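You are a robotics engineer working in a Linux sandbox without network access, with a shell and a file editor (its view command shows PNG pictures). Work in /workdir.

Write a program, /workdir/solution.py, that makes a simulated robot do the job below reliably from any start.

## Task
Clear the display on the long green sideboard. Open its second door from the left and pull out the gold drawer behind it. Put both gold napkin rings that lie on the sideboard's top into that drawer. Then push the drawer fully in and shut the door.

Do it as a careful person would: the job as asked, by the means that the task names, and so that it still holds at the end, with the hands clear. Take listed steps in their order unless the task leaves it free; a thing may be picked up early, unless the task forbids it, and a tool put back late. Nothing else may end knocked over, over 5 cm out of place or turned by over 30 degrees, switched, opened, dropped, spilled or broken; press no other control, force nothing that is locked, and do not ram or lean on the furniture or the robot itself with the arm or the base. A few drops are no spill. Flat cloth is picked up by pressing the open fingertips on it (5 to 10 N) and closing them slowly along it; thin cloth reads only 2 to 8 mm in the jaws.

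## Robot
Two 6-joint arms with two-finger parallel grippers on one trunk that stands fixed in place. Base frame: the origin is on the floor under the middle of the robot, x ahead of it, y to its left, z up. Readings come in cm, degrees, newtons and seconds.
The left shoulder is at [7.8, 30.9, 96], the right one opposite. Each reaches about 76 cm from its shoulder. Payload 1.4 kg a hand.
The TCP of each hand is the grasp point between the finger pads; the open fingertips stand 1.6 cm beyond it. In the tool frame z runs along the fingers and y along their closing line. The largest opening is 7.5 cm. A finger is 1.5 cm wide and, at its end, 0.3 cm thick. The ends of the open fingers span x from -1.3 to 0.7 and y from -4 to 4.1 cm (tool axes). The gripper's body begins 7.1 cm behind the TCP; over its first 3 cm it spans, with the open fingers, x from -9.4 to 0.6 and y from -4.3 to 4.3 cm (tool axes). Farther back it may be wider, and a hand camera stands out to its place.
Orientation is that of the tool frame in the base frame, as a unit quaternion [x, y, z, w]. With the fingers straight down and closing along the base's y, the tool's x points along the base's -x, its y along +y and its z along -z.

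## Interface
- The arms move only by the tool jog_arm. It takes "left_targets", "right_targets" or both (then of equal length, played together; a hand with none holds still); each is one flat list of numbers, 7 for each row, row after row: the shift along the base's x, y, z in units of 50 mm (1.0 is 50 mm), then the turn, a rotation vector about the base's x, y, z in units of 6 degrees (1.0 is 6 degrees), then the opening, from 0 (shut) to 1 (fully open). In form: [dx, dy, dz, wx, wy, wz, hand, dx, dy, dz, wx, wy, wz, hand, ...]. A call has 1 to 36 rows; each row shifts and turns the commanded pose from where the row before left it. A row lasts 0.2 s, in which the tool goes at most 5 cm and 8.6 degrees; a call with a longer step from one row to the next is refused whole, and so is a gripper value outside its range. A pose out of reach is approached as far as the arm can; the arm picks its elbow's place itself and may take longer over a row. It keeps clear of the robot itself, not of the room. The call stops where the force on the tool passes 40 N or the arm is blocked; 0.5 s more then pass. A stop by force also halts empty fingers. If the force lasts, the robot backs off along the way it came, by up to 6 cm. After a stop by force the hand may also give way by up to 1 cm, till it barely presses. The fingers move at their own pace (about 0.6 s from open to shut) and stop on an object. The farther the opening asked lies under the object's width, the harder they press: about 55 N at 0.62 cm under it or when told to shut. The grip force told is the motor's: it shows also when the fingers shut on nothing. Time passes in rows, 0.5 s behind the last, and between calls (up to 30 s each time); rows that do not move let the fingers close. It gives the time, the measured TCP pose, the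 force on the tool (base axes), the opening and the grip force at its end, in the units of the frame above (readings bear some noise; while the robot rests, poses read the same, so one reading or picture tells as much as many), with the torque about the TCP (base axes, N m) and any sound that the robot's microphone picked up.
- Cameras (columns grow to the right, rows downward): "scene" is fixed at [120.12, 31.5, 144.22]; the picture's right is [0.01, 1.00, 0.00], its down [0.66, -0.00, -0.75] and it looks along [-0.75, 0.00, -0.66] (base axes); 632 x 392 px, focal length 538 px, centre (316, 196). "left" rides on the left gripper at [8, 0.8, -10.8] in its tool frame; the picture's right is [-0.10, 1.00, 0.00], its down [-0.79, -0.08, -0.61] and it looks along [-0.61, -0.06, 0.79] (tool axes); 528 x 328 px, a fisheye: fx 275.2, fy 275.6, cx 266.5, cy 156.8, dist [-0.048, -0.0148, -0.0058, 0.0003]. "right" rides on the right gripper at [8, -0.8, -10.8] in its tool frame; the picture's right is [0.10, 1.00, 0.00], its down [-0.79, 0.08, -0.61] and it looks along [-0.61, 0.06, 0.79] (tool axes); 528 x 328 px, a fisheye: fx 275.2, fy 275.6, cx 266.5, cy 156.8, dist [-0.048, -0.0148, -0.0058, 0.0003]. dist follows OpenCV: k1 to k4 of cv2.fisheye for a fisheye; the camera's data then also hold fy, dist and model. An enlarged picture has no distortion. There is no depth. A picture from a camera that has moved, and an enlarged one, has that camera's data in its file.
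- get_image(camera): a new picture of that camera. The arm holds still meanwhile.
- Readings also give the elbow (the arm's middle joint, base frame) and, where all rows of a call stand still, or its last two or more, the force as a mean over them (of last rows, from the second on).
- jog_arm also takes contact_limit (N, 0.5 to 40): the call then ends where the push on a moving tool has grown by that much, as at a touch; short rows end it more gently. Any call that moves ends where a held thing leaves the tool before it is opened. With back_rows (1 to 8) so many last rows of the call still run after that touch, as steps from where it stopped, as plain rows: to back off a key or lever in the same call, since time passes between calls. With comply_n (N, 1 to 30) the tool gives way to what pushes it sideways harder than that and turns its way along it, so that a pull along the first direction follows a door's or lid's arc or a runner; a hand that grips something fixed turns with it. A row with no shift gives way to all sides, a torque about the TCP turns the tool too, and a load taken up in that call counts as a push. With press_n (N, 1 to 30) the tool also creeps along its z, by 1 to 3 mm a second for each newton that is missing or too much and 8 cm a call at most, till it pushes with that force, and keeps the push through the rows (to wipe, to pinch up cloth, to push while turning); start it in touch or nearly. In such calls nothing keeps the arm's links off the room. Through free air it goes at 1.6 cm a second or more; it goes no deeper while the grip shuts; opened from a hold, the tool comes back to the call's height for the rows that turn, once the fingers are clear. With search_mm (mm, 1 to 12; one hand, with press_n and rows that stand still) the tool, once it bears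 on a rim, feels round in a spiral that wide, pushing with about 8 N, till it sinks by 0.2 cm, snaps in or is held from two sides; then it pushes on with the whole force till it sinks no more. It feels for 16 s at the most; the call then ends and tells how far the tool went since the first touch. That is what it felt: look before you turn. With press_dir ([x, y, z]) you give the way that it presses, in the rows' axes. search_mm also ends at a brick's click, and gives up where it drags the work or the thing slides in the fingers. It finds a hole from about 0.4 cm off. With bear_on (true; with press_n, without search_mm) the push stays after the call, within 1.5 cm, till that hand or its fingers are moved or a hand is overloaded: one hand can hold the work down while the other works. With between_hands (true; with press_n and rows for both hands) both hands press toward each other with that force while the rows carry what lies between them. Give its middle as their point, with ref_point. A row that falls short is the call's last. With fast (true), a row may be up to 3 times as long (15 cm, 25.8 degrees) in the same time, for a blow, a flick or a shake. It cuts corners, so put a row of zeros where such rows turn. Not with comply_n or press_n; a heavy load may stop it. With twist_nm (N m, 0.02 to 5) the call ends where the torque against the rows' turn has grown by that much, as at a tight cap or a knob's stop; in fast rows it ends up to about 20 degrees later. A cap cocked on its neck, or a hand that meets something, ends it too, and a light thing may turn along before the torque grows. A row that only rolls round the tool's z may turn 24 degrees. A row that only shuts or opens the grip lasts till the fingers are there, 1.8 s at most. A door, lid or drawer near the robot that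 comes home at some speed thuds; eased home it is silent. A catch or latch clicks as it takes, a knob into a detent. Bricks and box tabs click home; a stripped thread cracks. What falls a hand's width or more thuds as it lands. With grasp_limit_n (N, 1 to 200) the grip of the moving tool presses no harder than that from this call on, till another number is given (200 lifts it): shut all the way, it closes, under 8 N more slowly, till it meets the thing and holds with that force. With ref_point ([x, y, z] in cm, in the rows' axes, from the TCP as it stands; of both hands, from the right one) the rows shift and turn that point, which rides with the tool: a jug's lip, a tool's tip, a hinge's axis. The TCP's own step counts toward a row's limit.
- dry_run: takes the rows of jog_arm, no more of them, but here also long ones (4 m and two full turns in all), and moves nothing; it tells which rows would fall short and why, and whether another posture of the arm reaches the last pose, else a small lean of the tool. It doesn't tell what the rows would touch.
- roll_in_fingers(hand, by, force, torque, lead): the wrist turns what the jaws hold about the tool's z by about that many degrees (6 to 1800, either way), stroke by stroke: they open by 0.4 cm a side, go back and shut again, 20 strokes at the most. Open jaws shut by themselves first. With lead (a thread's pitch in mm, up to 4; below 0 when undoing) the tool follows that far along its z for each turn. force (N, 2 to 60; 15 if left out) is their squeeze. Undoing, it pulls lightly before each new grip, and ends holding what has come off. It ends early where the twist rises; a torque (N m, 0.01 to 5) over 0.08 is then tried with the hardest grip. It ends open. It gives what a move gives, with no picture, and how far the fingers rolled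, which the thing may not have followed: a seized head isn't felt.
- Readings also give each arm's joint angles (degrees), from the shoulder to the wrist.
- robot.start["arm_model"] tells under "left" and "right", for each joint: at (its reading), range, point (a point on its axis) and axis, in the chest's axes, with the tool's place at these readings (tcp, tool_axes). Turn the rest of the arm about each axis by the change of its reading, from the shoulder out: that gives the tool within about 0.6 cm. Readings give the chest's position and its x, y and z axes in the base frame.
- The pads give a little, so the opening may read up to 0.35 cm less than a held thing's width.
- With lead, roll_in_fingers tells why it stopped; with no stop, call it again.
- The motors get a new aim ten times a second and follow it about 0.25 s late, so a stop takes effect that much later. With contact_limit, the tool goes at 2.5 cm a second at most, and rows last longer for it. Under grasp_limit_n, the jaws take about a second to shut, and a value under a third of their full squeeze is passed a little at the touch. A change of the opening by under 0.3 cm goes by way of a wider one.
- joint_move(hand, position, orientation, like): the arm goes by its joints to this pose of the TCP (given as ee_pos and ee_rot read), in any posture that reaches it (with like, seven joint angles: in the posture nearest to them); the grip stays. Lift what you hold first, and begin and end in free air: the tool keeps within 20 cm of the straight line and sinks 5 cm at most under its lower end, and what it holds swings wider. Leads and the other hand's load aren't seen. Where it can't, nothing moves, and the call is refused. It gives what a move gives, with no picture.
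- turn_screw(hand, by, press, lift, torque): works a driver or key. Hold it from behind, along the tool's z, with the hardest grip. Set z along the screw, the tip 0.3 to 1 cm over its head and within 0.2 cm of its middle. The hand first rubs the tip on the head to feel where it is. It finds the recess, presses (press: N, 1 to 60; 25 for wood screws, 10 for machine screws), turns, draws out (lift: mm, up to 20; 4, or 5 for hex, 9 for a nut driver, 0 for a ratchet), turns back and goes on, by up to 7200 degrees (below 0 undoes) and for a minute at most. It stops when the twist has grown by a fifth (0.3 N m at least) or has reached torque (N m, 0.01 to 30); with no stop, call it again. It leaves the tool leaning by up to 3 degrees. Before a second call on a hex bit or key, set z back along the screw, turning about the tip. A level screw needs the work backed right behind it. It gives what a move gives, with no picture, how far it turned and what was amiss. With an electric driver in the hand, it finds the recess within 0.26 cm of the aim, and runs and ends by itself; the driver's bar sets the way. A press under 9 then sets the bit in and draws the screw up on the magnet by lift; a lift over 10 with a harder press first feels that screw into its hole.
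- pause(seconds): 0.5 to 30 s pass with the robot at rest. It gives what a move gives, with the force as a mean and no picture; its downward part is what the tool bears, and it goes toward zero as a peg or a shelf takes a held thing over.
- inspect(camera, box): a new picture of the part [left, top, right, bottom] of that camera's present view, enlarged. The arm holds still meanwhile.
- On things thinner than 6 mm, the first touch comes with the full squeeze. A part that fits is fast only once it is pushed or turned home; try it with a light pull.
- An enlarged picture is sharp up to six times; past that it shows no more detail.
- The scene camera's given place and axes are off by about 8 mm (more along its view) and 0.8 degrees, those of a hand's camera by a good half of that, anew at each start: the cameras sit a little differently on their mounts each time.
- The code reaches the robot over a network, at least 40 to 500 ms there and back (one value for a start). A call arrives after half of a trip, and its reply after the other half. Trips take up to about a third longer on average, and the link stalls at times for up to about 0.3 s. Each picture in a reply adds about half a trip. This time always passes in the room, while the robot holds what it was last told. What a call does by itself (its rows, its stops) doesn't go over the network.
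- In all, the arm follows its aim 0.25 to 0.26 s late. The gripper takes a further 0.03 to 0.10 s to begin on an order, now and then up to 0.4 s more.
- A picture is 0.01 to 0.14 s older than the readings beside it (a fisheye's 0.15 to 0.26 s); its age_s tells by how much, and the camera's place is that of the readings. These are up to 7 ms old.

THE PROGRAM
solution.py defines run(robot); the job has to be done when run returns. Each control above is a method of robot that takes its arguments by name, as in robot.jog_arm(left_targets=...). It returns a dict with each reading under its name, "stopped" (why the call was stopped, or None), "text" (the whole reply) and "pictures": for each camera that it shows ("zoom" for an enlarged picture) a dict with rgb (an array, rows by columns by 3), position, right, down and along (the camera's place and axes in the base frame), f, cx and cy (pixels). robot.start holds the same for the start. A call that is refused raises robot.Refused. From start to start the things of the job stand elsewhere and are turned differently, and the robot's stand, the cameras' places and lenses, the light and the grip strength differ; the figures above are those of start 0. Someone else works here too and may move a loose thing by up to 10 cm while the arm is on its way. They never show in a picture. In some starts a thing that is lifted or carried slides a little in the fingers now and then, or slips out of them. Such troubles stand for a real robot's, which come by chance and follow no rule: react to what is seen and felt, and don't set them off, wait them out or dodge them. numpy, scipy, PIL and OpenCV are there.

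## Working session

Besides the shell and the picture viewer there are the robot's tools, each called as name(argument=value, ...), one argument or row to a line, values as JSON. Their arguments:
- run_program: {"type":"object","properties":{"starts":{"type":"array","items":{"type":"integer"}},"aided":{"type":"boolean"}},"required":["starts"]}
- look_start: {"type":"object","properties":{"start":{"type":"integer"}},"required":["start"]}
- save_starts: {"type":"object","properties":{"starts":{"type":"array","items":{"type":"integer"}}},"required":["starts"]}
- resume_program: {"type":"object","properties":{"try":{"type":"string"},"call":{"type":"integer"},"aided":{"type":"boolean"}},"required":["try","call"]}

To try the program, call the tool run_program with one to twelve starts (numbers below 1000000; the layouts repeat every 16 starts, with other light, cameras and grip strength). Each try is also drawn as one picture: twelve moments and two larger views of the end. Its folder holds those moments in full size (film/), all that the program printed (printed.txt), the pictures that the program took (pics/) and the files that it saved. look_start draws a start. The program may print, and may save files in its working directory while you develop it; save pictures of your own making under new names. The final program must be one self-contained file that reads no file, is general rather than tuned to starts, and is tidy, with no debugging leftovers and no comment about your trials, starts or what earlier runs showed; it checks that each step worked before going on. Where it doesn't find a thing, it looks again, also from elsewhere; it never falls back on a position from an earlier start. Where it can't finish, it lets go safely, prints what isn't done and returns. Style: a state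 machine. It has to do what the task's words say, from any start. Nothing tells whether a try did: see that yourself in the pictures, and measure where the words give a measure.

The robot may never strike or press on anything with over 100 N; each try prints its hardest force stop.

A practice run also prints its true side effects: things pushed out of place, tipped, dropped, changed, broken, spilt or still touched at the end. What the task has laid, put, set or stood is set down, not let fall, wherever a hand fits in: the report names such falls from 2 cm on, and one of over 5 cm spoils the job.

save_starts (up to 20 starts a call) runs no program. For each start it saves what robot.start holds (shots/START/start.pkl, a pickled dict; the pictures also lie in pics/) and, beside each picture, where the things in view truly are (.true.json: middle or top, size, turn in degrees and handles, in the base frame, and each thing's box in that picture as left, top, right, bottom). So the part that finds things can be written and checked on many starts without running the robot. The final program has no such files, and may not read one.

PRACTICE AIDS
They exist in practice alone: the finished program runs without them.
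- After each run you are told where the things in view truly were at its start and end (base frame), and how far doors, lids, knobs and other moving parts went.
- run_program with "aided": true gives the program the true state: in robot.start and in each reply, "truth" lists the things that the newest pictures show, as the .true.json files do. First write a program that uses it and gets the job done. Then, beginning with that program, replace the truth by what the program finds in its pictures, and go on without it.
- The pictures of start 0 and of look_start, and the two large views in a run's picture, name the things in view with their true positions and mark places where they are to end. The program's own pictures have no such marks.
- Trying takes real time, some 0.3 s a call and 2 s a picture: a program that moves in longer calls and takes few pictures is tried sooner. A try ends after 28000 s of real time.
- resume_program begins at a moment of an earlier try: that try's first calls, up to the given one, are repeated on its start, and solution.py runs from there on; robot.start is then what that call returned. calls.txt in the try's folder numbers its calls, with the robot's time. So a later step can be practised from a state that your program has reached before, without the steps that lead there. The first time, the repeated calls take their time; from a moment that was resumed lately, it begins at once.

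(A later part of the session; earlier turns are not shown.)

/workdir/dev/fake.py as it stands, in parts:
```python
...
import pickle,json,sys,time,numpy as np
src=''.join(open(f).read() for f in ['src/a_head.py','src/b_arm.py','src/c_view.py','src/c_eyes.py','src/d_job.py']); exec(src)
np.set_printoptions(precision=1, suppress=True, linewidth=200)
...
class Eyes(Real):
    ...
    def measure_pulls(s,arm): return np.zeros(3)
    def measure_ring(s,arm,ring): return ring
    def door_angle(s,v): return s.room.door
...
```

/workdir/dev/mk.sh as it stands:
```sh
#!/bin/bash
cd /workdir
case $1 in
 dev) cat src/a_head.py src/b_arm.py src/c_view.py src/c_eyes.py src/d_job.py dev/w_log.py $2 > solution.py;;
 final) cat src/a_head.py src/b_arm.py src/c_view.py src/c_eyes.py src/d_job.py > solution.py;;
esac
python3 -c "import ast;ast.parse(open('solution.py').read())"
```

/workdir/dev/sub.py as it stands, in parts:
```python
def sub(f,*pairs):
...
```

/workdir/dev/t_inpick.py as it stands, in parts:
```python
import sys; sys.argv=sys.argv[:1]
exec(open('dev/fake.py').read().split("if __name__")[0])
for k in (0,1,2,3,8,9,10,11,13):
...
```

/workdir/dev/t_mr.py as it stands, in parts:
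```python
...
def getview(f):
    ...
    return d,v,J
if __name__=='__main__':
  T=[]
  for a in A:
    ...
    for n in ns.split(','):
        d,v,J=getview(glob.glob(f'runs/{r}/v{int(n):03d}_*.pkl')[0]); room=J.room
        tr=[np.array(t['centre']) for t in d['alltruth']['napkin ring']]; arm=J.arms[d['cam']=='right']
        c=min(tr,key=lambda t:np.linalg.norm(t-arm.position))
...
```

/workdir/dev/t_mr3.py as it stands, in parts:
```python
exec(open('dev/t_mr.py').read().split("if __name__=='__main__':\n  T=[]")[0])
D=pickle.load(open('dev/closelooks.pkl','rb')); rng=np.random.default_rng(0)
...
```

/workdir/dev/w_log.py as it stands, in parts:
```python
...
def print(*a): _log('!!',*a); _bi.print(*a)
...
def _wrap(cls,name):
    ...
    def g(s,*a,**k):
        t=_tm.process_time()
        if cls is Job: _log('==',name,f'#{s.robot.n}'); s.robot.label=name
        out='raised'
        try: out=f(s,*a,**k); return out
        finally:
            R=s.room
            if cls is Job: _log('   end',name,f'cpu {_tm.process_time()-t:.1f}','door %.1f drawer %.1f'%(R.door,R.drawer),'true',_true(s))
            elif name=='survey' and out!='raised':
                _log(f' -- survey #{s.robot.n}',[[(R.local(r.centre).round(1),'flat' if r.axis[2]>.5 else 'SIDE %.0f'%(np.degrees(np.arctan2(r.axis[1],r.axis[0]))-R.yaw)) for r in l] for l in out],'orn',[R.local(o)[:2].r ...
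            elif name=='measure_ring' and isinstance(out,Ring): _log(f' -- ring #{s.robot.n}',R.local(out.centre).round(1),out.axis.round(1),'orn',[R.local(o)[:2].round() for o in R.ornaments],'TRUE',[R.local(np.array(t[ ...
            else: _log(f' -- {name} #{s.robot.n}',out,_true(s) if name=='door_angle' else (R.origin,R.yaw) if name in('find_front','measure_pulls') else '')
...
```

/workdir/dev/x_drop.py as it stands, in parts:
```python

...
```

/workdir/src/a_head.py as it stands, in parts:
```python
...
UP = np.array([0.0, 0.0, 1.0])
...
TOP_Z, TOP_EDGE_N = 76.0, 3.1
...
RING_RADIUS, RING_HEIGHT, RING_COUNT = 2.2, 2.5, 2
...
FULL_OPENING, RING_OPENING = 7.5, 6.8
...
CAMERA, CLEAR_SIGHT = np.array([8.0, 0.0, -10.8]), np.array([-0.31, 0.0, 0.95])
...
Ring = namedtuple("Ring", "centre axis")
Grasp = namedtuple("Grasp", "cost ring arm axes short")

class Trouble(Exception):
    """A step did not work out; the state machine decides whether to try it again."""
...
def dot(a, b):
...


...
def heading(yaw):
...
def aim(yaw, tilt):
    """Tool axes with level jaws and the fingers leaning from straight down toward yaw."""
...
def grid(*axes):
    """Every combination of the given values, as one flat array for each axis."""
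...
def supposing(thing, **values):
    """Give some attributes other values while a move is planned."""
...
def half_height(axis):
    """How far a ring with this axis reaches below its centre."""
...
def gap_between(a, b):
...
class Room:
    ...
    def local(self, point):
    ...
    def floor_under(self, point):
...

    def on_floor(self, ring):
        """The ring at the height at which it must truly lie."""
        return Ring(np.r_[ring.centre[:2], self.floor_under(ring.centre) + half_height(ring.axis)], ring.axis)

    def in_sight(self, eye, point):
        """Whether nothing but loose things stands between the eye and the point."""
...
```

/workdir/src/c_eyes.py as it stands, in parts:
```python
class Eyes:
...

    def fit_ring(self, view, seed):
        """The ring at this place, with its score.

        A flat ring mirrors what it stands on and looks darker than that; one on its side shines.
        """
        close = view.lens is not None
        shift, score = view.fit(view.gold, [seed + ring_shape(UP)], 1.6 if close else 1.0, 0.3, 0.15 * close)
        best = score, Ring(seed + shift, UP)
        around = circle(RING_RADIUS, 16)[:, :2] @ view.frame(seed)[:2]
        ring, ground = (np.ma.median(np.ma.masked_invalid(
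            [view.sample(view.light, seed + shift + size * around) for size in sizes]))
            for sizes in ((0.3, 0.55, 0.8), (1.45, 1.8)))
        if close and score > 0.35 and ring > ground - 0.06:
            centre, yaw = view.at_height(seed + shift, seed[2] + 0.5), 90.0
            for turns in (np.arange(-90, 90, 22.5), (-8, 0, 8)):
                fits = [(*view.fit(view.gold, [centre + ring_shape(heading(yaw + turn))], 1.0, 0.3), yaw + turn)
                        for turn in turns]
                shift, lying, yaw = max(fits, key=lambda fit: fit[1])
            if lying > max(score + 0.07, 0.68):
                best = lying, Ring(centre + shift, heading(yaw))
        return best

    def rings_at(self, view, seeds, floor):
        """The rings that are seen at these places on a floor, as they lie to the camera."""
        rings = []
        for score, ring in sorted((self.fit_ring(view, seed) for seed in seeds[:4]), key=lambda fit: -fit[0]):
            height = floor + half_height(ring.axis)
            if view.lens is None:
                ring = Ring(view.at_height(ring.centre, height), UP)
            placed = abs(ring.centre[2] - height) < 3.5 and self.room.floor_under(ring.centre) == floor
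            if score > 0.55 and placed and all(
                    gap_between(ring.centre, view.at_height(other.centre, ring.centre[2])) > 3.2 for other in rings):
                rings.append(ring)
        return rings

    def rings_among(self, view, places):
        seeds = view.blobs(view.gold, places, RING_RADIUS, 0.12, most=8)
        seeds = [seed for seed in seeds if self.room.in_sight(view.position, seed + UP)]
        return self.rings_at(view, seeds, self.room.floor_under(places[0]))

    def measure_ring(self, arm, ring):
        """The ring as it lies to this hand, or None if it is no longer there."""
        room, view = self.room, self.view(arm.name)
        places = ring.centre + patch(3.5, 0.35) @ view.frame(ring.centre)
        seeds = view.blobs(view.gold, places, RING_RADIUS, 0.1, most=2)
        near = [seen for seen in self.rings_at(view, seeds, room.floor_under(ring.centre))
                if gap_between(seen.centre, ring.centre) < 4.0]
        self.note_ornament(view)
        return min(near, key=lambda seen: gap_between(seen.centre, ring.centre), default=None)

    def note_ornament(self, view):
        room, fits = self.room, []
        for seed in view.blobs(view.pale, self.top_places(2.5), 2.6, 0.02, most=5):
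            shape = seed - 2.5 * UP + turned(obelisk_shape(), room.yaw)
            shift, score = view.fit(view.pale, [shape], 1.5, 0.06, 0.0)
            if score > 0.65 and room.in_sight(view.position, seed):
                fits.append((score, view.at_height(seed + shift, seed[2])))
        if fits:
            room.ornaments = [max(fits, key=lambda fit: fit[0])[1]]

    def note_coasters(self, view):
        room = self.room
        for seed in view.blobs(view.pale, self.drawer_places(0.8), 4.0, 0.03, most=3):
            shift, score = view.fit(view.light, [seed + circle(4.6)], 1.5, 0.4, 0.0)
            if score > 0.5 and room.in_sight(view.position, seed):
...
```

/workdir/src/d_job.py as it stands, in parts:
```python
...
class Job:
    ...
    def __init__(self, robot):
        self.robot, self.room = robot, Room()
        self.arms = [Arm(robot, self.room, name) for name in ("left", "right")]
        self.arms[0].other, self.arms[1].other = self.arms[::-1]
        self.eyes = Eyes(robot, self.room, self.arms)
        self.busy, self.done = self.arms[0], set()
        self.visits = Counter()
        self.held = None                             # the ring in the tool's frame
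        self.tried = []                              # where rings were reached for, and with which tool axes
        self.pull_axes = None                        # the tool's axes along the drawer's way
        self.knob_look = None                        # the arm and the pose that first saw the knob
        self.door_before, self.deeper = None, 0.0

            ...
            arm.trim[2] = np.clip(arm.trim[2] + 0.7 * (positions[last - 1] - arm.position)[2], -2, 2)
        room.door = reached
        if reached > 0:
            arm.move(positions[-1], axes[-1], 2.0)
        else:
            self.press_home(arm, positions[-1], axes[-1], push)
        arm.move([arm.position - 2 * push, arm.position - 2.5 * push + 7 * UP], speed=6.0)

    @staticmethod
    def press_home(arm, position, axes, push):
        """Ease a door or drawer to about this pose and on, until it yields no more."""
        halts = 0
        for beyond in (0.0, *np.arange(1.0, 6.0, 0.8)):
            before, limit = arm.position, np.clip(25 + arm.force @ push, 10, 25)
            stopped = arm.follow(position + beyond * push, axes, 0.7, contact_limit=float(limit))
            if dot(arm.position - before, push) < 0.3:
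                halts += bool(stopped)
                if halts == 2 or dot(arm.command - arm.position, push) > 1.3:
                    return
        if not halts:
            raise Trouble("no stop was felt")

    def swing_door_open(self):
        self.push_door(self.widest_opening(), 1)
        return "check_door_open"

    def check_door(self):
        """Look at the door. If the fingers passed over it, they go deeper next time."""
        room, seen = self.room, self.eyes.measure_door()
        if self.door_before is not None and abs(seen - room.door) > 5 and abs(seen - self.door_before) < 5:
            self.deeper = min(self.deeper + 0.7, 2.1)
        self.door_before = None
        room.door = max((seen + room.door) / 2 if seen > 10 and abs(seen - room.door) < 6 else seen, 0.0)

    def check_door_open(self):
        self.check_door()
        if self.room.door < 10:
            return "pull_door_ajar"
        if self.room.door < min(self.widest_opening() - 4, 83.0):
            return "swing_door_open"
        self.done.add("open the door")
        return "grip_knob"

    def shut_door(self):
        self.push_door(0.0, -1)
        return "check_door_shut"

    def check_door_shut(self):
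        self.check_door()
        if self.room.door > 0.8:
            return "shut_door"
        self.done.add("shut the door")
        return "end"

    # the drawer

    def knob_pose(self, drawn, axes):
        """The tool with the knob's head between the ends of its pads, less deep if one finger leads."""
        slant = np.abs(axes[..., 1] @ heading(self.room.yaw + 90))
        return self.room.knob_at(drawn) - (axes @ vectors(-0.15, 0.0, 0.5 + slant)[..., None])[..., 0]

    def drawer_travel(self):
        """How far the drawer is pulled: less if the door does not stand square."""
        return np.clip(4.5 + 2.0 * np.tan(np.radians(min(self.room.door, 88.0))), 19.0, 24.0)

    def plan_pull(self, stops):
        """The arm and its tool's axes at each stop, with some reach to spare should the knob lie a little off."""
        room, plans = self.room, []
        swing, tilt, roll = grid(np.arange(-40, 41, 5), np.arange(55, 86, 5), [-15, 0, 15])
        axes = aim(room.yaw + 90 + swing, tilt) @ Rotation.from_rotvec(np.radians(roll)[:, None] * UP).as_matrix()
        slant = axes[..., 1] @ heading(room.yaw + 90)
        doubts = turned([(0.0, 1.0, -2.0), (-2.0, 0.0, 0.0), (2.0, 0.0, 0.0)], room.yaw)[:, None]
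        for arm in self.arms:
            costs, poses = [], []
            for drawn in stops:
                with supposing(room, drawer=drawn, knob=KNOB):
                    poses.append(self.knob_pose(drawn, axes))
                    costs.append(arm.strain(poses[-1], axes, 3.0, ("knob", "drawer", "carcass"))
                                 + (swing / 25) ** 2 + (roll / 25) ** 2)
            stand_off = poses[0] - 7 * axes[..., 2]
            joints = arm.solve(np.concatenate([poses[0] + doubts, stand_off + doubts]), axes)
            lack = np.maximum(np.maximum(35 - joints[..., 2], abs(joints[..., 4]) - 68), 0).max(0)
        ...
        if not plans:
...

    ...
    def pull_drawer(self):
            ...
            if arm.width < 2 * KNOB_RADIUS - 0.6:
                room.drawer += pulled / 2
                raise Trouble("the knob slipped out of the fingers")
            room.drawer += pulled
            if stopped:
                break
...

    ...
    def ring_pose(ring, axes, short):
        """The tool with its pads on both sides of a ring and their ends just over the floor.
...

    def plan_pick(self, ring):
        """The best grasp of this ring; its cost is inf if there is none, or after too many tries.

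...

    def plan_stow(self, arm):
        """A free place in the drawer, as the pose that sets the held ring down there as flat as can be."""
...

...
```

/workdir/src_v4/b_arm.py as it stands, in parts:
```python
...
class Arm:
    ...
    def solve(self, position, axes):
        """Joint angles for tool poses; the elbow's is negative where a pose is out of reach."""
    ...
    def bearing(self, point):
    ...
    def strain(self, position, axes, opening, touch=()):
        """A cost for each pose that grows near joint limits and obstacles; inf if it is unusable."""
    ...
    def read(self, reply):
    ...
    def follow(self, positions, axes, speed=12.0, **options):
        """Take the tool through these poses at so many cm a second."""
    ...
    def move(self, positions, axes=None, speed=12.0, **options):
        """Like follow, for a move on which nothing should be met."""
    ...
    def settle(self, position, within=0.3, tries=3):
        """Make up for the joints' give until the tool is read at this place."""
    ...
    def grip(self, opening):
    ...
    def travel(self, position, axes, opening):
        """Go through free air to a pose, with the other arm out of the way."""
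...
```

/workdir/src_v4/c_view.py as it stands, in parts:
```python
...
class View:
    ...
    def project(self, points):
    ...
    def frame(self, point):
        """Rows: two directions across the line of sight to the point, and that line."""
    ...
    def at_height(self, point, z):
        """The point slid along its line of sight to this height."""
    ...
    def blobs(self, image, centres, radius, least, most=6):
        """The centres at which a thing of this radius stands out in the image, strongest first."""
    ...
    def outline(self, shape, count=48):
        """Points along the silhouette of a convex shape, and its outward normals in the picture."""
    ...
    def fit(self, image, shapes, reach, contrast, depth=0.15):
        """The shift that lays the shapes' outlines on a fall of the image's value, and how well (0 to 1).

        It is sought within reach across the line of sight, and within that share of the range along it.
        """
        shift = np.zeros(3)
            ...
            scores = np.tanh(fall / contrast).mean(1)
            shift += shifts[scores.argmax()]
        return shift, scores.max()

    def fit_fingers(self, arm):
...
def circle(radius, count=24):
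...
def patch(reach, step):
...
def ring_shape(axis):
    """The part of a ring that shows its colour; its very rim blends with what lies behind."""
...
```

```bash
cd /workdir; f(){ awk '/== forced/{p=1} /== push_drawer/{if(p) exit} p' $1/log.txt | grep -v "^   end" | sed -E 's/[()]//g; s/ +/ /g; s/\[ /[/g; s/ \]/]/g; s/lag \[[^]]*\] //; s/orn \[[^a-zA-Z]*\] //; s/co \[[^a-zA-Z]*\] //' | cut -c1-$2; }; f runs/034_start296010 150 | sed -n '20,200p' | grep -v "^== " | grep -v "w 6.8 t[0-9] e10\|w 7.5" | head -48; ls runs/034_start296010/*.pkl | sed 's/.*\/v//; s/_.*//' | tr '\n' ' '
```

```text
 #105 201s l n=5 [-7.9 12. 81.5] F [-0. 10. -3.] w 4.33 t59 e30 
 #106 205s l n=13 [11.9 0.4 81.4] F [3. 9. -2.] w 4.33 t52 e59 
 #107 207s l n=7 [20. -9.6 82.1] F [5. 6. -2.] w 6.03 t50 e71 ['heard: thud']
 #108 209s l n=3 [20.1 -9.6 82.2] F [3. 5. -1.] w 0.0 t50 e71 
!! stow_ring: FORCED drop
 -- survey #110 [[], []] TRUE [[19.3, -6.9, 65.2], [39.3, 7.6, 65.2]]
 -- survey #112 [[], [[40.4, 6.7, 65.2], 'flat']] TRUE [[19.3, -6.9, 65.2], [39.3, 7.6, 65.2]]
!! a ring has fallen into the drawer and cannot be picked up again
 #113 217s l n=15 [-12.9 -39.3 96.8] F [2. -1. -1.] w 0.0 t3 e103 
 -- survey #115 [[], [[40.4, 6.7, 65.2], 'flat']] TRUE [[19.3, -6.9, 65.2], [39.3, 7.6, 65.2]]
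 -- survey #118 [[], [[20.1, -7.4, 65.9], 'flat']] TRUE [[19.3, -6.9, 65.2], [39.3, 7.6, 65.2]]
 #119 227s l n=2 [19.7 -10.5 76.4] F [0. 1. 2.] w 6.8 t31 e55 
 -- ring #121 [20.1 -7.1 65.7] [0. 0. 1.] TRUE [[19.3, -6.9, 65.2], [39.3, 7.6, 65.2]]
 #122 231s l n=5 [19.9 -9.4 71.2] F [-4. -6. 2.] w 6.8 t30 e49 
 #123 232s l n=1 [19.8 -8.7 70.9] F [-6. -11. 3.] w 6.8 t30 e47 
 -- ring #125 [19.8 -6.2 65.2] [0. 0. 1.] TRUE [[19.3, -6.9, 65.2], [39.3, 7.6, 65.2]]
 #126 237s l n=11 [19.8 -6.3 66.4] F [-4. -7. 3.] w 6.8 t31 e31 
 #127 238s l n=1 [19.8 -6.4 66.1] F [4. 5. 1.] w 6.78 t31 e32 
 #128 240s l n=3 [19.9 -6.4 66.1] F [4. 7. -0.] w 4.6 t31 e32 
 #129 243s l n=4 [19.6 -7. 69.3] F [7. 12. -5.] w 2.62 t30 e38 
 #130 244s l n=3 [19.6 -7.2 69.3] F [-2. -5. 0.] w 0.0 t30 e38 ['stopped in row 1 left hand: the held thing left the tool; ']
!! stow_ring: the left arm was stopped stopped in row 1 left hand: the held thing left the tool; the commanded pose is now the measured one
 -- survey #132 [[], [[40.8, 9.5, 65.8], 'flat']] TRUE [[18.5, -7.3, 65.2], [39.3, 7.6, 65.2]]
 -- survey #134 [[], [[40.4, 6.7, 65.2], 'flat']] TRUE [[18.5, -7.3, 65.2], [39.3, 7.6, 65.2]]
 #135 252s l n=17 [-12.8 -38.9 96.6] F [-0. 4. 1.] w 0.0 t3 e102 
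 -- survey #137 [[], [[40.5, 6.6, 65.2], 'flat']] TRUE [[18.5, -7.3, 65.2], [39.3, 7.6, 65.2]]
 -- survey #140 [[], [[19.3, -7.7, 65.8], 'flat']] TRUE [[18.5, -7.3, 65.2], [39.3, 7.6, 65.2]]
 #142 269s r n=21 [21.9 -10.3 75.8] F [4. -7. 2.] w 6.8 t27 e52 
 -- ring #144 [19.1 -7.2 64.1] [0. 0. 1.] TRUE [[18.5, -7.3, 65.2], [39.3, 7.6, 65.2]]
 #145 273s r n=6 [20.7 -8.5 69.5] F [4. -6. 2.] w 6.8 t27 e40 
 #146 275s r n=1 [20.2 -8.1 69.3] F [5. -6. 2.] w 6.8 t27 e38 
 -- ring #148 [18.9 -6.9 64.4] [0. 0. 1.] TRUE [[18.5, -7.3, 65.2], [39.3, 7.6, 65.2]]
 #149 279s r n=9 [19. -6.8 65.5] F [-1. 4. 0.] w 6.8 t27 e17 
 #150 280s r n=1 [18.4 -5.9 66.4] F [-0. 3. -1.] w 6.8 t31 e23 
 #151 282s r n=2 [18.6 -6.2 66.3] F [-2. 3. 2.] w 6.78 t32 e33 
!! pick_ring: the fingers did not get around the ring
 #152 284s r n=8 [19. -6.3 72.1] F [-4. 6. -3.] w 6.8 t32 e36 
 -- survey #154 [[], [[19.4, -7. , 64.5], 'flat']] TRUE [[18.5, -7.5, 65.2], [39.3, 7.3, 65.2]]
 #156 297s l n=15 [15.8 -8. 75.8] F [-4. -10. 2.] w 6.8 t33 e49 
 -- ring #158 [18.8 -7.8 65.9] [0. 0. 1.] TRUE [[18.5, -7.5, 65.2], [39.3, 7.3, 65.2]]
 #160 309s r n=23 [24.1 -7.3 74.3] F [-1. 6. -1.] w 6.8 t48 e38 
 -- ring #162 [18.3 -7.2 64.9] [0. 0. 1.] TRUE [[18.5, -7.5, 65.2], [39.3, 7.3, 65.2]]
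 #164 322s l n=15 [16.9 -9.8 76.] F [-4. -9. 2.] w 6.8 t24 e48 
 -- ring #166 [19. -7.7 65.8] [0. 0. 1.] TRUE [[18.5, -7.5, 65.2], [39.3, 7.3, 65.2]]
 #167 328s l n=10 [14.6 -7.5 74.9] F [-1. -6. 1.] w 6.8 t42 e39 
 -- ring #169 [18.5 -7.5 65.9] [0. 0. 1.] TRUE [[18.5, -7.5, 65.2], [39.3, 7.3, 65.2]]
 #170 332s l n=4 [16.1 -7.5 71.] F [-3. -8. 3.] w 6.8 t42 e35 
 #171 333s l n=1 [16.2 -7.5 70.6] F [-3. -10. 2.] w 6.8 t42 e35 
002 006 009 012 015 026 038 042 046 053 066 070 072 076 079 083 092 095 098 102 110 112 115 118 121 125 132 134 137 140 144 148 154 158 162 166 169 173 183 185 187 190 193 196 199 202 205 208 211 214 230 249 
```

```bash
cd /workdir; cat > dev/t_mr4.py <<'E'
exec(open('dev/t_mr.py').read().split("if __name__=='__main__':\n  T=[]")[0])
T=[]
for a in A:
    r,ns=a.split(':')
    for n in ns.split(','):
        d,v,J=getview(glob.glob(f'runs/{r}/v{int(n):03d}_*.pkl')[0]); room=J.room
        tr=[np.array(t['centre']) for t in d['alltruth']['napkin ring']]; arm=J.arms[d['cam']=='right']
        c=min(tr,key=lambda t:np.linalg.norm(t-arm.position))
        seeds=v.blobs(v.gold,c+patch(3.5,0.35)@v.frame(c),RING_RADIUS,0.1,most=2)
        sc,rg=max((J.eyes.fit_ring(v,s) for s in seeds),key=lambda x:x[0]); print(n,sc,room.local(rg.centre),room.local(c))
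        px=v.project(rg.centre).astype(int); x0=np.clip(px[0]-75,0,378); y0=np.clip(px[1]-55,0,218)
        im=cv2.resize(cv2.imdecode(d['png'],1)[y0:y0+110,x0:x0+150,::-1],None,fx=2,fy=2)
        for q in v.project(v.outline(rg.centre+ring_shape(rg.axis))[0]): cv2.circle(im,tuple(((q-[x0,y0]+.5)*2).astype(int)),1,(255,0,255),-1)
        T.append(im)
cv2.imwrite('v/a.png',np.hstack(T))
E
python3 dev/t_mr4.py 034_start296010:121,125,148,173
```

```text
121 0.8198841 [20.12 -7.06 65.6 ] [19.26 -6.87 65.2 ]
125 0.5777038 [19.75 -6.19 65.16] [19.26 -6.87 65.2 ]
148 0.6286815 [19.01 -7.15 64.53] [18.47 -7.28 65.2 ]
173 0.881255 [18.37 -7.74 65.88] [18.47 -7.48 65.2 ]
```

View /workdir/v/a.png

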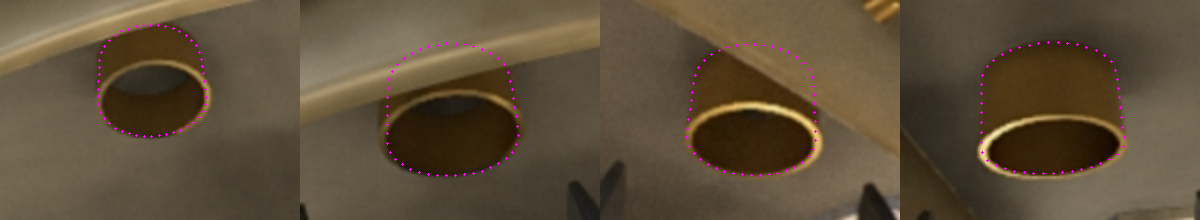

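```bash
cd /workdir; cat > /tmp/e.py <<'E'
exec(open('dev/sub.py').read())
sub('c_view.py',
('''        It is sought within reach across the line of sight, and within that share of the range along it.
''','''        It is sought within reach across the line of sight, and within about that share of the range along it;
        where the outline leaves the range in doubt, the given one is kept.
'''),
('''            shift += shifts[scores.argmax()]
        return shift, scores.max()
''','''            along = (shift + shifts) @ self.frame(middle)[2] / (depth * distance or np.inf)
            best = (scores - 0.02 * along ** 2).argmax()
            shift += shifts[best]
        return shift, scores[best]
'''))
s=open('src/c_eyes.py').read()
a=s.index('    def rings_at(self'); b=s.index('    def note_ornament(self')
s=s[:a]+'''    def rings_among(self, view, places):
        """The rings that are seen at any of these places on a floor, as they lie to the camera."""
        room, rings = self.room, []
        floor = room.floor_under(places[0])
        seeds = view.blobs(view.gold, places, RING_RADIUS, 0.12, most=8)
        seeds = [seed for seed in seeds if room.in_sight(view.position, seed + UP)]
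        for score, ring in sorted((self.fit_ring(view, seed) for seed in seeds[:4]), key=lambda fit: -fit[0]):
            if view.lens is None:
                ring = Ring(view.at_height(ring.centre, floor + RING_HEIGHT / 2), UP)
            if score > 0.55 and room.lies_on(floor, ring) and all(
                    gap_between(ring.centre, view.at_height(other.centre, ring.centre[2])) > 3.2 for other in rings):
                rings.append(ring)
        return rings

    def measure_ring(self, arm, ring, depth):
        """The ring as it lies to this hand; its range may be off by about that share."""
        room, view, fits = self.room, self.view(arm.name), []
        self.note_ornament(view)
        places = ring.centre + patch(3.5, 0.35) @ view.frame(ring.centre)
        for seed in view.blobs(view.gold, places, RING_RADIUS, 0.1, most=2):
            score, seen = self.fit_ring(view, seed, depth)
            gap = gap_between(seen.centre, ring.centre)
            if score > 0.38 and gap < 4.0 and room.lies_on(room.floor_under(ring.centre), seen):
                fits.append((score - 0.05 * gap, seen))
        if not fits:
            raise Trouble("the ring is not seen where it lay")
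        return max(fits, key=lambda fit: fit[0])[1]

'''+s[b:]
open('src/c_eyes.py','w').write(s)
sub('c_eyes.py',
('def fit_ring(self, view, seed):','def fit_ring(self, view, seed, depth=0.15):'),
('0.3, 0.15 * close)','0.3, depth * close)'),
('''            centre, yaw = view.at_height(seed + shift, seed[2] + 0.5), 90.0
''','''            centre, yaw = seed + shift, 90.0
            centre = view.at_height(centre, seed[2] + 0.5)
'''.replace('''            centre, yaw = seed + shift, 90.0
            centre = view.at_height(centre, seed[2] + 0.5)
''','''            centre, yaw = view.at_height(seed + shift, seed[2] + 0.5), 90.0
''')))
sub('a_head.py',
('''    def on_floor(self, ring):
''','''    def lies_on(self, floor, ring):
        return self.floor_under(ring.centre) == floor and abs(ring.centre[2] - half_height(ring.axis) - floor) < 3.5

    def on_floor(self, ring):
'''),
('"cost ring arm axes short"','"cost ring arm axes sight short"'))
s=open('src/d_job.py').read()
a=s.index('    def plan_pick(self'); b=s.index('    def plan_stow(self')
s=s[:a]+'''    @staticmethod
    def ring_stand_off(ring, sight):
        """From where the ring is looked at with these tool axes: behind the grasp, and over the top's edge."""
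        rise = 4.0 if ring.centre[2] < TOP_Z else 2.0 + 13.0 * np.maximum(0.57 + sight[..., 2, 2:], 0.0)
        return rise * UP - 6.0 * sight[..., 2]

    def plan_pick(self, ring):
        """The best grasp of this ring; its cost is inf if there is none, or after too many tries.

        A grasp that stays too short still serves to look at the ring from near by. After one that
        has failed, another one is preferred.
        """
        room, plans, in_drawer = self.room, [], ring.centre[2] < TOP_Z
        swing, tilt, short = grid(np.arange(-90, 91, 10), np.arange(-15 if in_drawer else 0, 76, 3),
                                  [0.0] if in_drawer else [0.0, 0.4, 0.8, 1.1, 2.2, 3.5])
        tries = sum(gap_between(place, ring.centre) < 3 for place in self.tried)
        failed = [grasp.axes for grasp in self.failed if gap_between(grasp.ring.centre, ring.centre) < 3]
        for arm in self.arms:
            yaw = arm.bearing(ring.centre) + swing
            axes, sight = aim(yaw, tilt), aim(yaw, np.minimum(tilt, 60))
            position, stand_off = self.ring_pose(ring, axes, short), self.ring_stand_off(ring, sight)
            cost = (swing / 40) ** 2 + 12 * short + 100 * np.maximum(short - 0.8, 0) + 3 * in_drawer * arm.parked
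            cost += sum(15 * np.exp(-((axes - before) ** 2).sum((1, 2)) / 0.6) for before in failed)
            if ring.axis[2] > 0.5:
                cost += ((tilt - 30) / 14) ** 2
            else:
                cost += 200 * (axes[..., 1] @ ring.axis) ** 2 + np.minimum(abs(tilt), abs(tilt - 60) + 6) / 2
            with supposing(room, rings=[other for other in room.rings if other is not ring]):
                floors, lift = ("top", "drawer floor", "coaster"), 4 * UP - heading(yaw) / 2
                cost += arm.strain(position, axes, RING_OPENING, floors)
                for away, turn in ((lift, axes), (stand_off / 2, sight), (stand_off, sight)):
                    cost += arm.strain(position + away, turn, RING_OPENING) / 3
                if in_drawer:       # no wall may stand between the fingers, nor hide the ring
                    cost += sum(arm.strain(position, axes, opening, floors) / 4 for opening in (2.5, 4.6))
                    usable = np.isfinite(cost)
                    cameras = (position + 0.4 * stand_off + sight @ CAMERA)[usable, None]
                    foot = ring.centre + circle(RING_RADIUS + 0.4, 12) - 0.5 * UP
                    cost[usable] += 60 * (~room.in_sight(cameras, foot)).mean(1)
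            k = cost.argmin()
            plans.append(Grasp(cost[k] + (8 * tries if tries < 7 else np.inf), ring, arm, axes[k], sight[k], short[k]))
        return min(plans, key=lambda plan: plan.cost)

    def pick_ring(self):
        grasp = min(map(self.plan_pick, self.room.rings), key=lambda plan: plan.cost)
        if not np.isfinite(grasp.cost):
            raise Trouble("a ring is out of reach")
        self.busy = grasp.arm
        self.tried.append(grasp.ring.centre)
        try:
            return self.reach_for(*grasp[1:])
        except Trouble:
            self.failed.append(grasp)
            raise

    def reach_for(self, ring, arm, axes, sight, short):
        """Look at the ring from ever nearer and grip it. If it lies otherwise than thought, plan anew."""
        room, stand_off = self.room, self.ring_stand_off(ring, sight)
        position = self.ring_pose(ring, axes, short)
        leeway = 2.0 if arm.solve(position, axes)[2] > 35 and ring.centre[2] > TOP_Z else 0.8
        arm.travel(position + stand_off, sight, RING_OPENING)
        room.rings = [other for other in room.rings if other is not ring]
        seen = self.eyes.measure_ring(arm, ring, 0.15)
        if gap_between(seen.centre, ring.centre) > leeway or abs(seen.axis @ ring.axis) < 0.9 or short > 1.5:
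            room.rings = room.rings + [room.on_floor(seen)]
            return "pick_ring"
        position = self.ring_pose(seen, axes, short) + 0.45 * stand_off
        arm.move(position, sight, 6.0)
        arm.settle(position, 0.4)
        ring = self.eyes.measure_ring(arm, seen, 0.05)
        if gap_between(seen.centre, ring.centre) > 2.0:
            raise Trouble("the ring has moved")
        position = self.ring_pose(ring, axes, short)
        arm.follow(position, axes, 2.5, contact_limit=22)
        arm.settle(position, 0.4, 2)
        if np.linalg.norm(arm.position - position) > 1.3:
            raise Trouble("the fingers did not get around the ring")
        if not 2.0 < arm.grip(0.0) < 5.2:
            arm.grip(RING_OPENING)
            raise Trouble("the fingers missed the ring")
        self.held = Ring(arm.axes.T @ (ring.centre - arm.position) * [1, 0, 1], arm.axes.T @ ring.axis)
        return "stow_ring"

'''+s[b:]
open('src/d_job.py','w').write(s)
sub('d_job.py',
('''        self.tried = []                              # where rings were reached for, and with which tool axes
''','''        self.tried, self.failed = [], []             # where rings were reached for; the grasps that failed
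'''),
('''            room.drawer += pulled
            if stopped:
''','''            room.drawer += pulled
            arm.trim -= np.clip(dot(arm.position - position, inward), 0.0, 0.7) * inward
            if stopped:
'''))
s=open('dev/fake.py').read().replace("def measure_ring(s,arm,ring): return ring","def measure_ring(s,arm,ring,d): return ring"); open('dev/fake.py','w').write(s)
s=open('dev/t_inpick.py').read(); open('dev/t_inpick.py','w').write(s)
E
python3 /tmp/e.py; python3 dev/t_inpick.py; V=1 python3 dev/fake.py 10 | grep pick;  cat dev/t_moved.py | head -30
```

```text
 0|l  -3/  3 c 54 h7|l  18/ -6 c 25 h0|l -19/ 15 c  3 h0|l -64/ 39 c  1 h0|l -20/ 45 c 16 h0|l   0/-12 c 34 h3|l-165/-15 cinf h0|l -85/-15 c 22 h0|l-162/-15 cinf h0
 1|l   4/ -9 c 39 h4|l   5/-12 c 13 h0|l -13/ 15 c  2 h0|l -68/ 39 c  1 h0|l -34/ 51 c 16 h0|l   0/ -9 c 36 h4|l  -2/ 12 c 70 h9|l -91/-12 c 25 h0|l -91/ 48 c  6 h0
 2|l  -4/ -9 c 41 h4|l  -3/-12 c 15 h0|r  -5/ 15 c  1 h0|l -84/ 33 c  1 h0|l -19/ 45 c 18 h0|l  -3/ -9 c 39 h4|r   3/  3 c 44 h6|r  84/ 42 c 11 h0|l -90/ 48 c  9 h0
 3|r  -3/ -9 c 37 h4|r  17/ -9 c 15 h0|r -12/ 15 c  1 h0|l -91/ 27 c  1 h0|r  20/ 45 c 15 h0|l 180/ 27 c 20 h0|r  -5/ -0 c 43 h6|r  90/ 39 c  9 h0|r -91/ 39 c  5 h0
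 8|l  -5/ -9 c 40 h4|l   6/-12 c 15 h0|l -11/ 15 c  3 h0|l -66/ 39 c  1 h0|l -22/ 45 c 15 h0|l   0/ -9 c 36 h4|l-159/-15 cinf h0|l -93/-12 c 25 h0|l -77/ 48 c 10 h0
 9|l   0/-15 c 39 h3|l-178/ 24 c 15 h0|l -15/ 15 c  4 h0|l -89/ 30 c  1 h0|l -23/ 45 c 17 h0|l   1/-12 c 36 h3|l-180/-15 cinf h0|l -85/-15 c 21 h0|l -94/ 42 c  4 h0
10|l-124/-15 cinf h0|r  13/ 15 c 49 h7|r  32/ 21 c  5 h0|l -60/ 39 c  1 h0|l-118/-15 cinf h0|l   3/  6 c 48 h7|r   4/  3 c 48 h5|l -94/  3 c 44 h5|r -68/ 42 c 15 h0
11|l  -2/ -9 c 39 h4|l  -1/-12 c 13 h0|l -18/ 15 c  2 h0|l -63/ 39 c  1 h0|l-138/-15 cinf h0|l  -6/ -9 c 38 h4|l   3/  3 c 47 h6|l -86/-12 c 26 h0|l -85/ 39 c  5 h0
13|l  -3/ -9 c 45 h4|l   9/-12 c 18 h0|l -19/ 15 c  3 h0|l -64/ 39 c  1 h0|l -19/ 45 c 17 h0|l   1/ -9 c 37 h4|l-165/-15 cinf h0|l -94/-12 c 25 h0|l-162/-15 cinf h0
1.118201732635498
  pick_ring        left 0.1s door 90 drawer 24 tilts [2, 60, 60, 66, 66] elbow min 21
  pick_ring        left 0.7s door 90 drawer 24 tilts [60, 60, 63, 63] elbow min 18
__name__='x'
exec(open('/workdir/dev/vis.py').read())
for r in sys.argv[1:]:
    k=int(r.split('start')[1]); seen=[]; R=None
    try: st,T,R=shot(k%16 if k>55 else k)
    except Exception as e: pass
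    for f in sorted(glob.glob(f'{r}/v*.pkl')):
        d=pickle.load(open(f,'rb'))
        for t in d['truth'] or []:
            if t['name']=='napkin ring' and t['centre'][2]>75:
                c=np.array(t['centre'])
                if all(np.linalg.norm(c-s[1])>1.5 for s in seen): seen.append((os.path.basename(f)[1:4],c))
    print(r[5:],' | '.join('%s %s r%.0f'%(n,(R.local(c)[:2].round(0) if R.origin is not None else c[:2]),min(np.linalg.norm(c[:2]-[6,s]) for s in(30,-30))) for n,c in seen))
```

```bash
cd /workdir; sed -i "s/elif name=='measure_ring' and isinstance(out,Ring)/elif name=='measure_ring' and isinstance(out,Ring)/" dev/w_log.py; dev/mk.sh dev dev/x_drop.py
```

```text
(no output)
```

run_program(
  starts=[751021,9,26,1,8,2],
  aided=true,
)

```text
start 751021: the program ran to its end; ended at 518 s after 244 calls; force stops 0; side effects: napkin ring tipped; napkin ring was dropped, not set down; napkin ring was dropped, not set down; napkin ring was let fall 13 cm into its place; napkin ring was let fall 15 cm into its place; picture: runs/035_start751021/film.png
truly, at the start (base frame, cm): second sideboard door middle [62.9, 17.2, 48.4], turned to 0.0 degrees (shut 0.0, open 100.0); napkin ring middle [71.3, 26.0, 77.2], turned 42.0 degrees; napkin ring middle [70.6, 16.8, 77.2], turned -65.0 degrees; small marble obelisk middle [66.7, 42.2, 80.5], turned -45.0 degrees
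truly, at the end (base frame, cm): second sideboard door middle [62.9, 17.2, 48.4], turned to -0.0 degrees (shut 0.0, open 100.0); left marble lamp middle [46.6, 68.2, 114.3], turned -45.0 degrees; left lamp price tag middle [50.7, 64.1, 111.6], turned to -0.0 degrees (shut -2.0, open 150.0)
truly, parts that move: second sideboard door turns from 0 (shut) to 100 (open) degrees: 0 at the start, 0 to 88.7 on the way, -0 at the end; left lamp price tag turns from -2 (shut) to 150 (open) degrees: -0 at the start, -0 to -0 on the way, -0 at the end; first sideboard door turns from 0 (shut) to 108 (open) degrees: 0 at the start, 0 to 0 on the way, 0 at the end; coaster drawer slides from 0 (shut) to 280 (open) mm: 0 at the start, 0 to 235.4 on the way, -0 at the end; napkin drawer slides from 0 (shut) to 280 (open) mm: 0 at the start, 0 to 0 on the way, 0 at the end
stow_ring: FORCED drop
stow_ring: FORCED drop
pick_ring: the ring is not seen where it lay
pick_ring: the ring is not seen where it lay
pick_ring: the ring is not seen where it lay
pick_ring: the ring is not seen where it lay
pick_ring: the ring is not seen where it lay
pick_ring: a ring is out of reach
pick_ring: the ring is not seen where it lay
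pick_ring: a ring is out of reach
pick_ring: the ring is not seen where it lay
a ring has fallen into the drawer and cannot be picked up again
The job is done.

start 9: the program ran to its end; ended at 457 s after 244 calls; force stops 1, the hardest at 44 N; side effects: napkin ring was dropped, not set down; napkin ring was let fall 14 cm into its place; picture: runs/035_start9/film.png
truly, at the start (base frame, cm): second sideboard door middle [52.3, 46.7, 48.4], turned to 0.0 degrees (shut 0.0, open 100.0); napkin ring middle [35.1, 61.0, 77.2], turned 141.0 degrees; napkin ring middle [26.6, 64.3, 77.2], turned 42.0 degrees; small marble obelisk middle [17.2, 67.0, 80.5], turned 0.0 degrees; left marble lamp middle [4.8, 71.2, 114.3], turned 0.0 degrees
truly, at the end (base frame, cm): second sideboard door middle [52.3, 46.7, 48.4], turned to -0.0 degrees (shut 0.0, open 100.0); small marble obelisk middle [17.2, 67.0, 80.5], turned 0.0 degrees; left marble lamp middle [4.8, 71.2, 114.3], turned 0.0 degrees
truly, parts that move: second sideboard door turns from 0 (shut) to 100 (open) degrees: 0 at the start, 0 to 89.3 on the way, -0 at the end; first sideboard door turns from 0 (shut) to 108 (open) degrees: 0 at the start, 0 to 0 on the way, 0 at the end; coaster drawer slides from 0 (shut) to 280 (open) mm: 0 at the start, 0 to 240.2 on the way, -0 at the end; napkin drawer slides from 0 (shut) to 280 (open) mm: 0 at the start, 0 to 0 on the way, 0 at the end; left lamp price tag turns from -2 (shut) to 150 (open) degrees: -0 at the start, -0 to -0 on the way, -0 at the end; third sideboard door turns from 0 (shut) to 100 (open) degrees: 0 at the start, 0 to 0 on the way, 0 at the end
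stow_ring: FORCED drop
stow_ring: FORCED drop
pick_ring: the left arm was stopped (stopped in row 3 (left hand): the force on the tool passed its limit at 44 N (the readings are from after the stop); the commanded pose is now the measured one)
The job is done.

start 26: the program ran to its end; ended at 574 s after 295 calls; force stops 0; side effects: napkin ring tipped; napkin ring was dropped, not set down; napkin ring was let fall 11 cm into its place; picture: runs/035_start26/film.png
truly, at the start (base frame, cm): second sideboard door middle [66.7, -2.3, 48.4], turned to 0.0 degrees (shut 0.0, open 100.0); napkin ring middle [73.6, 2.0, 77.2], turned 128.0 degrees; napkin ring middle [78.8, 27.2, 77.2], turned -45.0 degrees
truly, at the end (base frame, cm): second sideboard door middle [66.7, -2.3, 48.4], turned to -0.0 degrees (shut 0.0, open 100.0); coaster drawer middle [89.8, -0.9, 64.8], slid to -0.0 (shut 0.0, open 28.0); napkin ring middle [82.2, 1.1, 66.1], turned -166.0 degrees; napkin ring middle [78.8, -6.9, 65.2], turned -15.0 degrees
truly, parts that move: second sideboard door turns from 0 (shut) to 100 (open) degrees: 0 at the start, 0 to 89.9 on the way, -0 at the end; first sideboard door turns from 0 (shut) to 108 (open) degrees: 0 at the start, 0 to 0 on the way, 0 at the end; coaster drawer slides from 0 (shut) to 280 (open) mm: 0 at the start, 0 to 249.8 on the way, -0 at the end; napkin drawer slides from 0 (shut) to 280 (open) mm: 0 at the start, 0 to 0 on the way, 0 at the end; left lamp price tag turns from -2 (shut) to 150 (open) degrees: -0 at the start, -0 to -0 on the way, -0 at the end; third sideboard door turns from 0 (shut) to 100 (open) degrees: 0 at the start, 0 to 0 on the way, 0 at the end
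stow_ring: FORCED drop
stow_ring: FORCED drop
pick_ring: the ring is not seen where it lay
pick_ring: the right arm was stopped (fell short)
pick_ring: the right arm was stopped (fell short)
Not done: shut the door

start 1: the program ran to its end; ended at 317 s after 186 calls; force stops 0; side effects: napkin ring was dropped, not set down; napkin ring was let fall 14 cm into its place; picture: runs/035_start1/film.png
truly, at the start (base frame, cm): second sideboard door middle [62.9, 31.3, 48.4], turned to 0.0 degrees (shut 0.0, open 100.0); napkin ring middle [67.1, 40.8, 77.2], turned -19.0 degrees; napkin ring middle [55.8, 57.9, 77.2], turned -105.0 degrees; small marble obelisk middle [51.9, 71.1, 80.5], turned -45.0 degrees
truly, at the end (base frame, cm): second sideboard door middle [62.9, 31.3, 48.4], turned to -0.0 degrees (shut 0.0, open 100.0)
truly, parts that move: second sideboard door turns from 0 (shut) to 100 (open) degrees: 0 at the start, 0 to 88.7 on the way, -0 at the end; first sideboard door turns from 0 (shut) to 108 (open) degrees: 0 at the start, 0 to 0 on the way, 0 at the end; napkin drawer slides from 0 (shut) to 280 (open) mm: 0 at the start, 0 to 0 on the way, 0 at the end; coaster drawer slides from 0 (shut) to 280 (open) mm: 0 at the start, 0 to 239.4 on the way, -0 at the end; left lamp price tag turns from -2 (shut) to 150 (open) degrees: -0 at the start, -0 to -0 on the way, -0 at the end
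stow_ring: FORCED drop
stow_ring: FORCED drop
The job is done.

start 8: the program ran to its end; ended at 305 s after 172 calls; force stops 0; side effects: napkin ring tipped; napkin ring was dropped, not set down; napkin ring was let fall 14 cm into its place; picture: runs/035_start8/film.png
truly, at the start (base frame, cm): second sideboard door middle [62.9, 24.3, 48.4], turned to 0.0 degrees (shut 0.0, open 100.0); napkin ring middle [62.3, 43.5, 77.2], turned -145.0 degrees; napkin ring middle [53.3, 52.5, 77.2], turned 69.0 degrees; small marble obelisk middle [55.1, 60.9, 80.5], turned -45.0 degrees; left marble lamp middle [46.7, 75.2, 114.3], turned -45.0 degrees; left lamp price tag middle [50.7, 71.2, 111.6], turned to -0.0 degrees (shut -2.0, open 150.0)
truly, at the end (base frame, cm): second sideboard door middle [62.9, 24.3, 48.4], turned to 0.0 degrees (shut 0.0, open 100.0); small marble obelisk middle [55.1, 60.9, 80.5], turned -45.0 degrees
truly, parts that move: second sideboard door turns from 0 (shut) to 100 (open) degrees: 0 at the start, 0 to 89.3 on the way, 0 at the end; left lamp price tag turns from -2 (shut) to 150 (open) degrees: -0 at the start, -0 to -0 on the way, -0 at the end; first sideboard door turns from 0 (shut) to 108 (open) degrees: 0 at the start, 0 to 0 on the way, 0 at the end; coaster drawer slides from 0 (shut) to 280 (open) mm: 0 at the start, 0 to 236.2 on the way, -0 at the end; napkin drawer slides from 0 (shut) to 280 (open) mm: 0 at the start, 0 to 0 on the way, 0 at the end; third sideboard door turns from 0 (shut) to 100 (open) degrees: 0 at the start, 0 to 0 on the way, 0 at the end
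stow_ring: FORCED drop
stow_ring: FORCED drop
The job is done.

start 2: the program ran to its end; ended at 424 s after 205 calls; force stops 0; side effects: napkin ring tipped; napkin ring was dropped, not set down; napkin ring was dropped, not set down; napkin ring was let fall 12 cm into its place; napkin ring was let fall 15 cm into its place; picture: runs/035_start2/film.png
truly, at the start (base frame, cm): second sideboard door middle [55.8, 10.1, 48.4], turned to 0.0 degrees (shut 0.0, open 100.0); napkin ring middle [55.2, 29.1, 77.2], turned 59.0 degrees; napkin ring middle [37.4, 38.0, 77.2], turned -140.0 degrees; small marble obelisk middle [51.8, 42.9, 80.5], turned -45.0 degrees; left marble lamp middle [39.6, 61.1, 114.3], turned -45.0 degrees; left lamp price tag middle [43.7, 57.0, 111.6], turned to -0.0 degrees (shut -2.0, open 150.0); tall glass vase middle [77.3, 27.7, 97.1], turned -45.0 degrees
truly, at the end (base frame, cm): 
truly, parts that move: second sideboard door turns from 0 (shut) to 100 (open) degrees: 0 at the start, 0 to 86.8 on the way, 86.8 at the end; left lamp price tag turns from -2 (shut) to 150 (open) degrees: -0 at the start, -0 to -0 on the way, -0 at the end; first sideboard door turns from 0 (shut) to 108 (open) degrees: 0 at the start, 0 to 0 on the way, 0 at the end; coaster drawer slides from 0 (shut) to 280 (open) mm: 0 at the start, 0 to 250.6 on the way, 250.5 at the end; napkin drawer slides from 0 (shut) to 280 (open) mm: 0 at the start, 0 to 0 on the way, 0 at the end; left marble lamp knob turns from 0 (shut) to 90 (open) degrees: 90 at the start, 90 to 90 on the way, 90 at the end
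pick_ring: the ring is not seen where it lay
pick_ring: the ring is not seen where it lay
stow_ring: FORCED drop
stow_ring: FORCED drop
The job is done.
```

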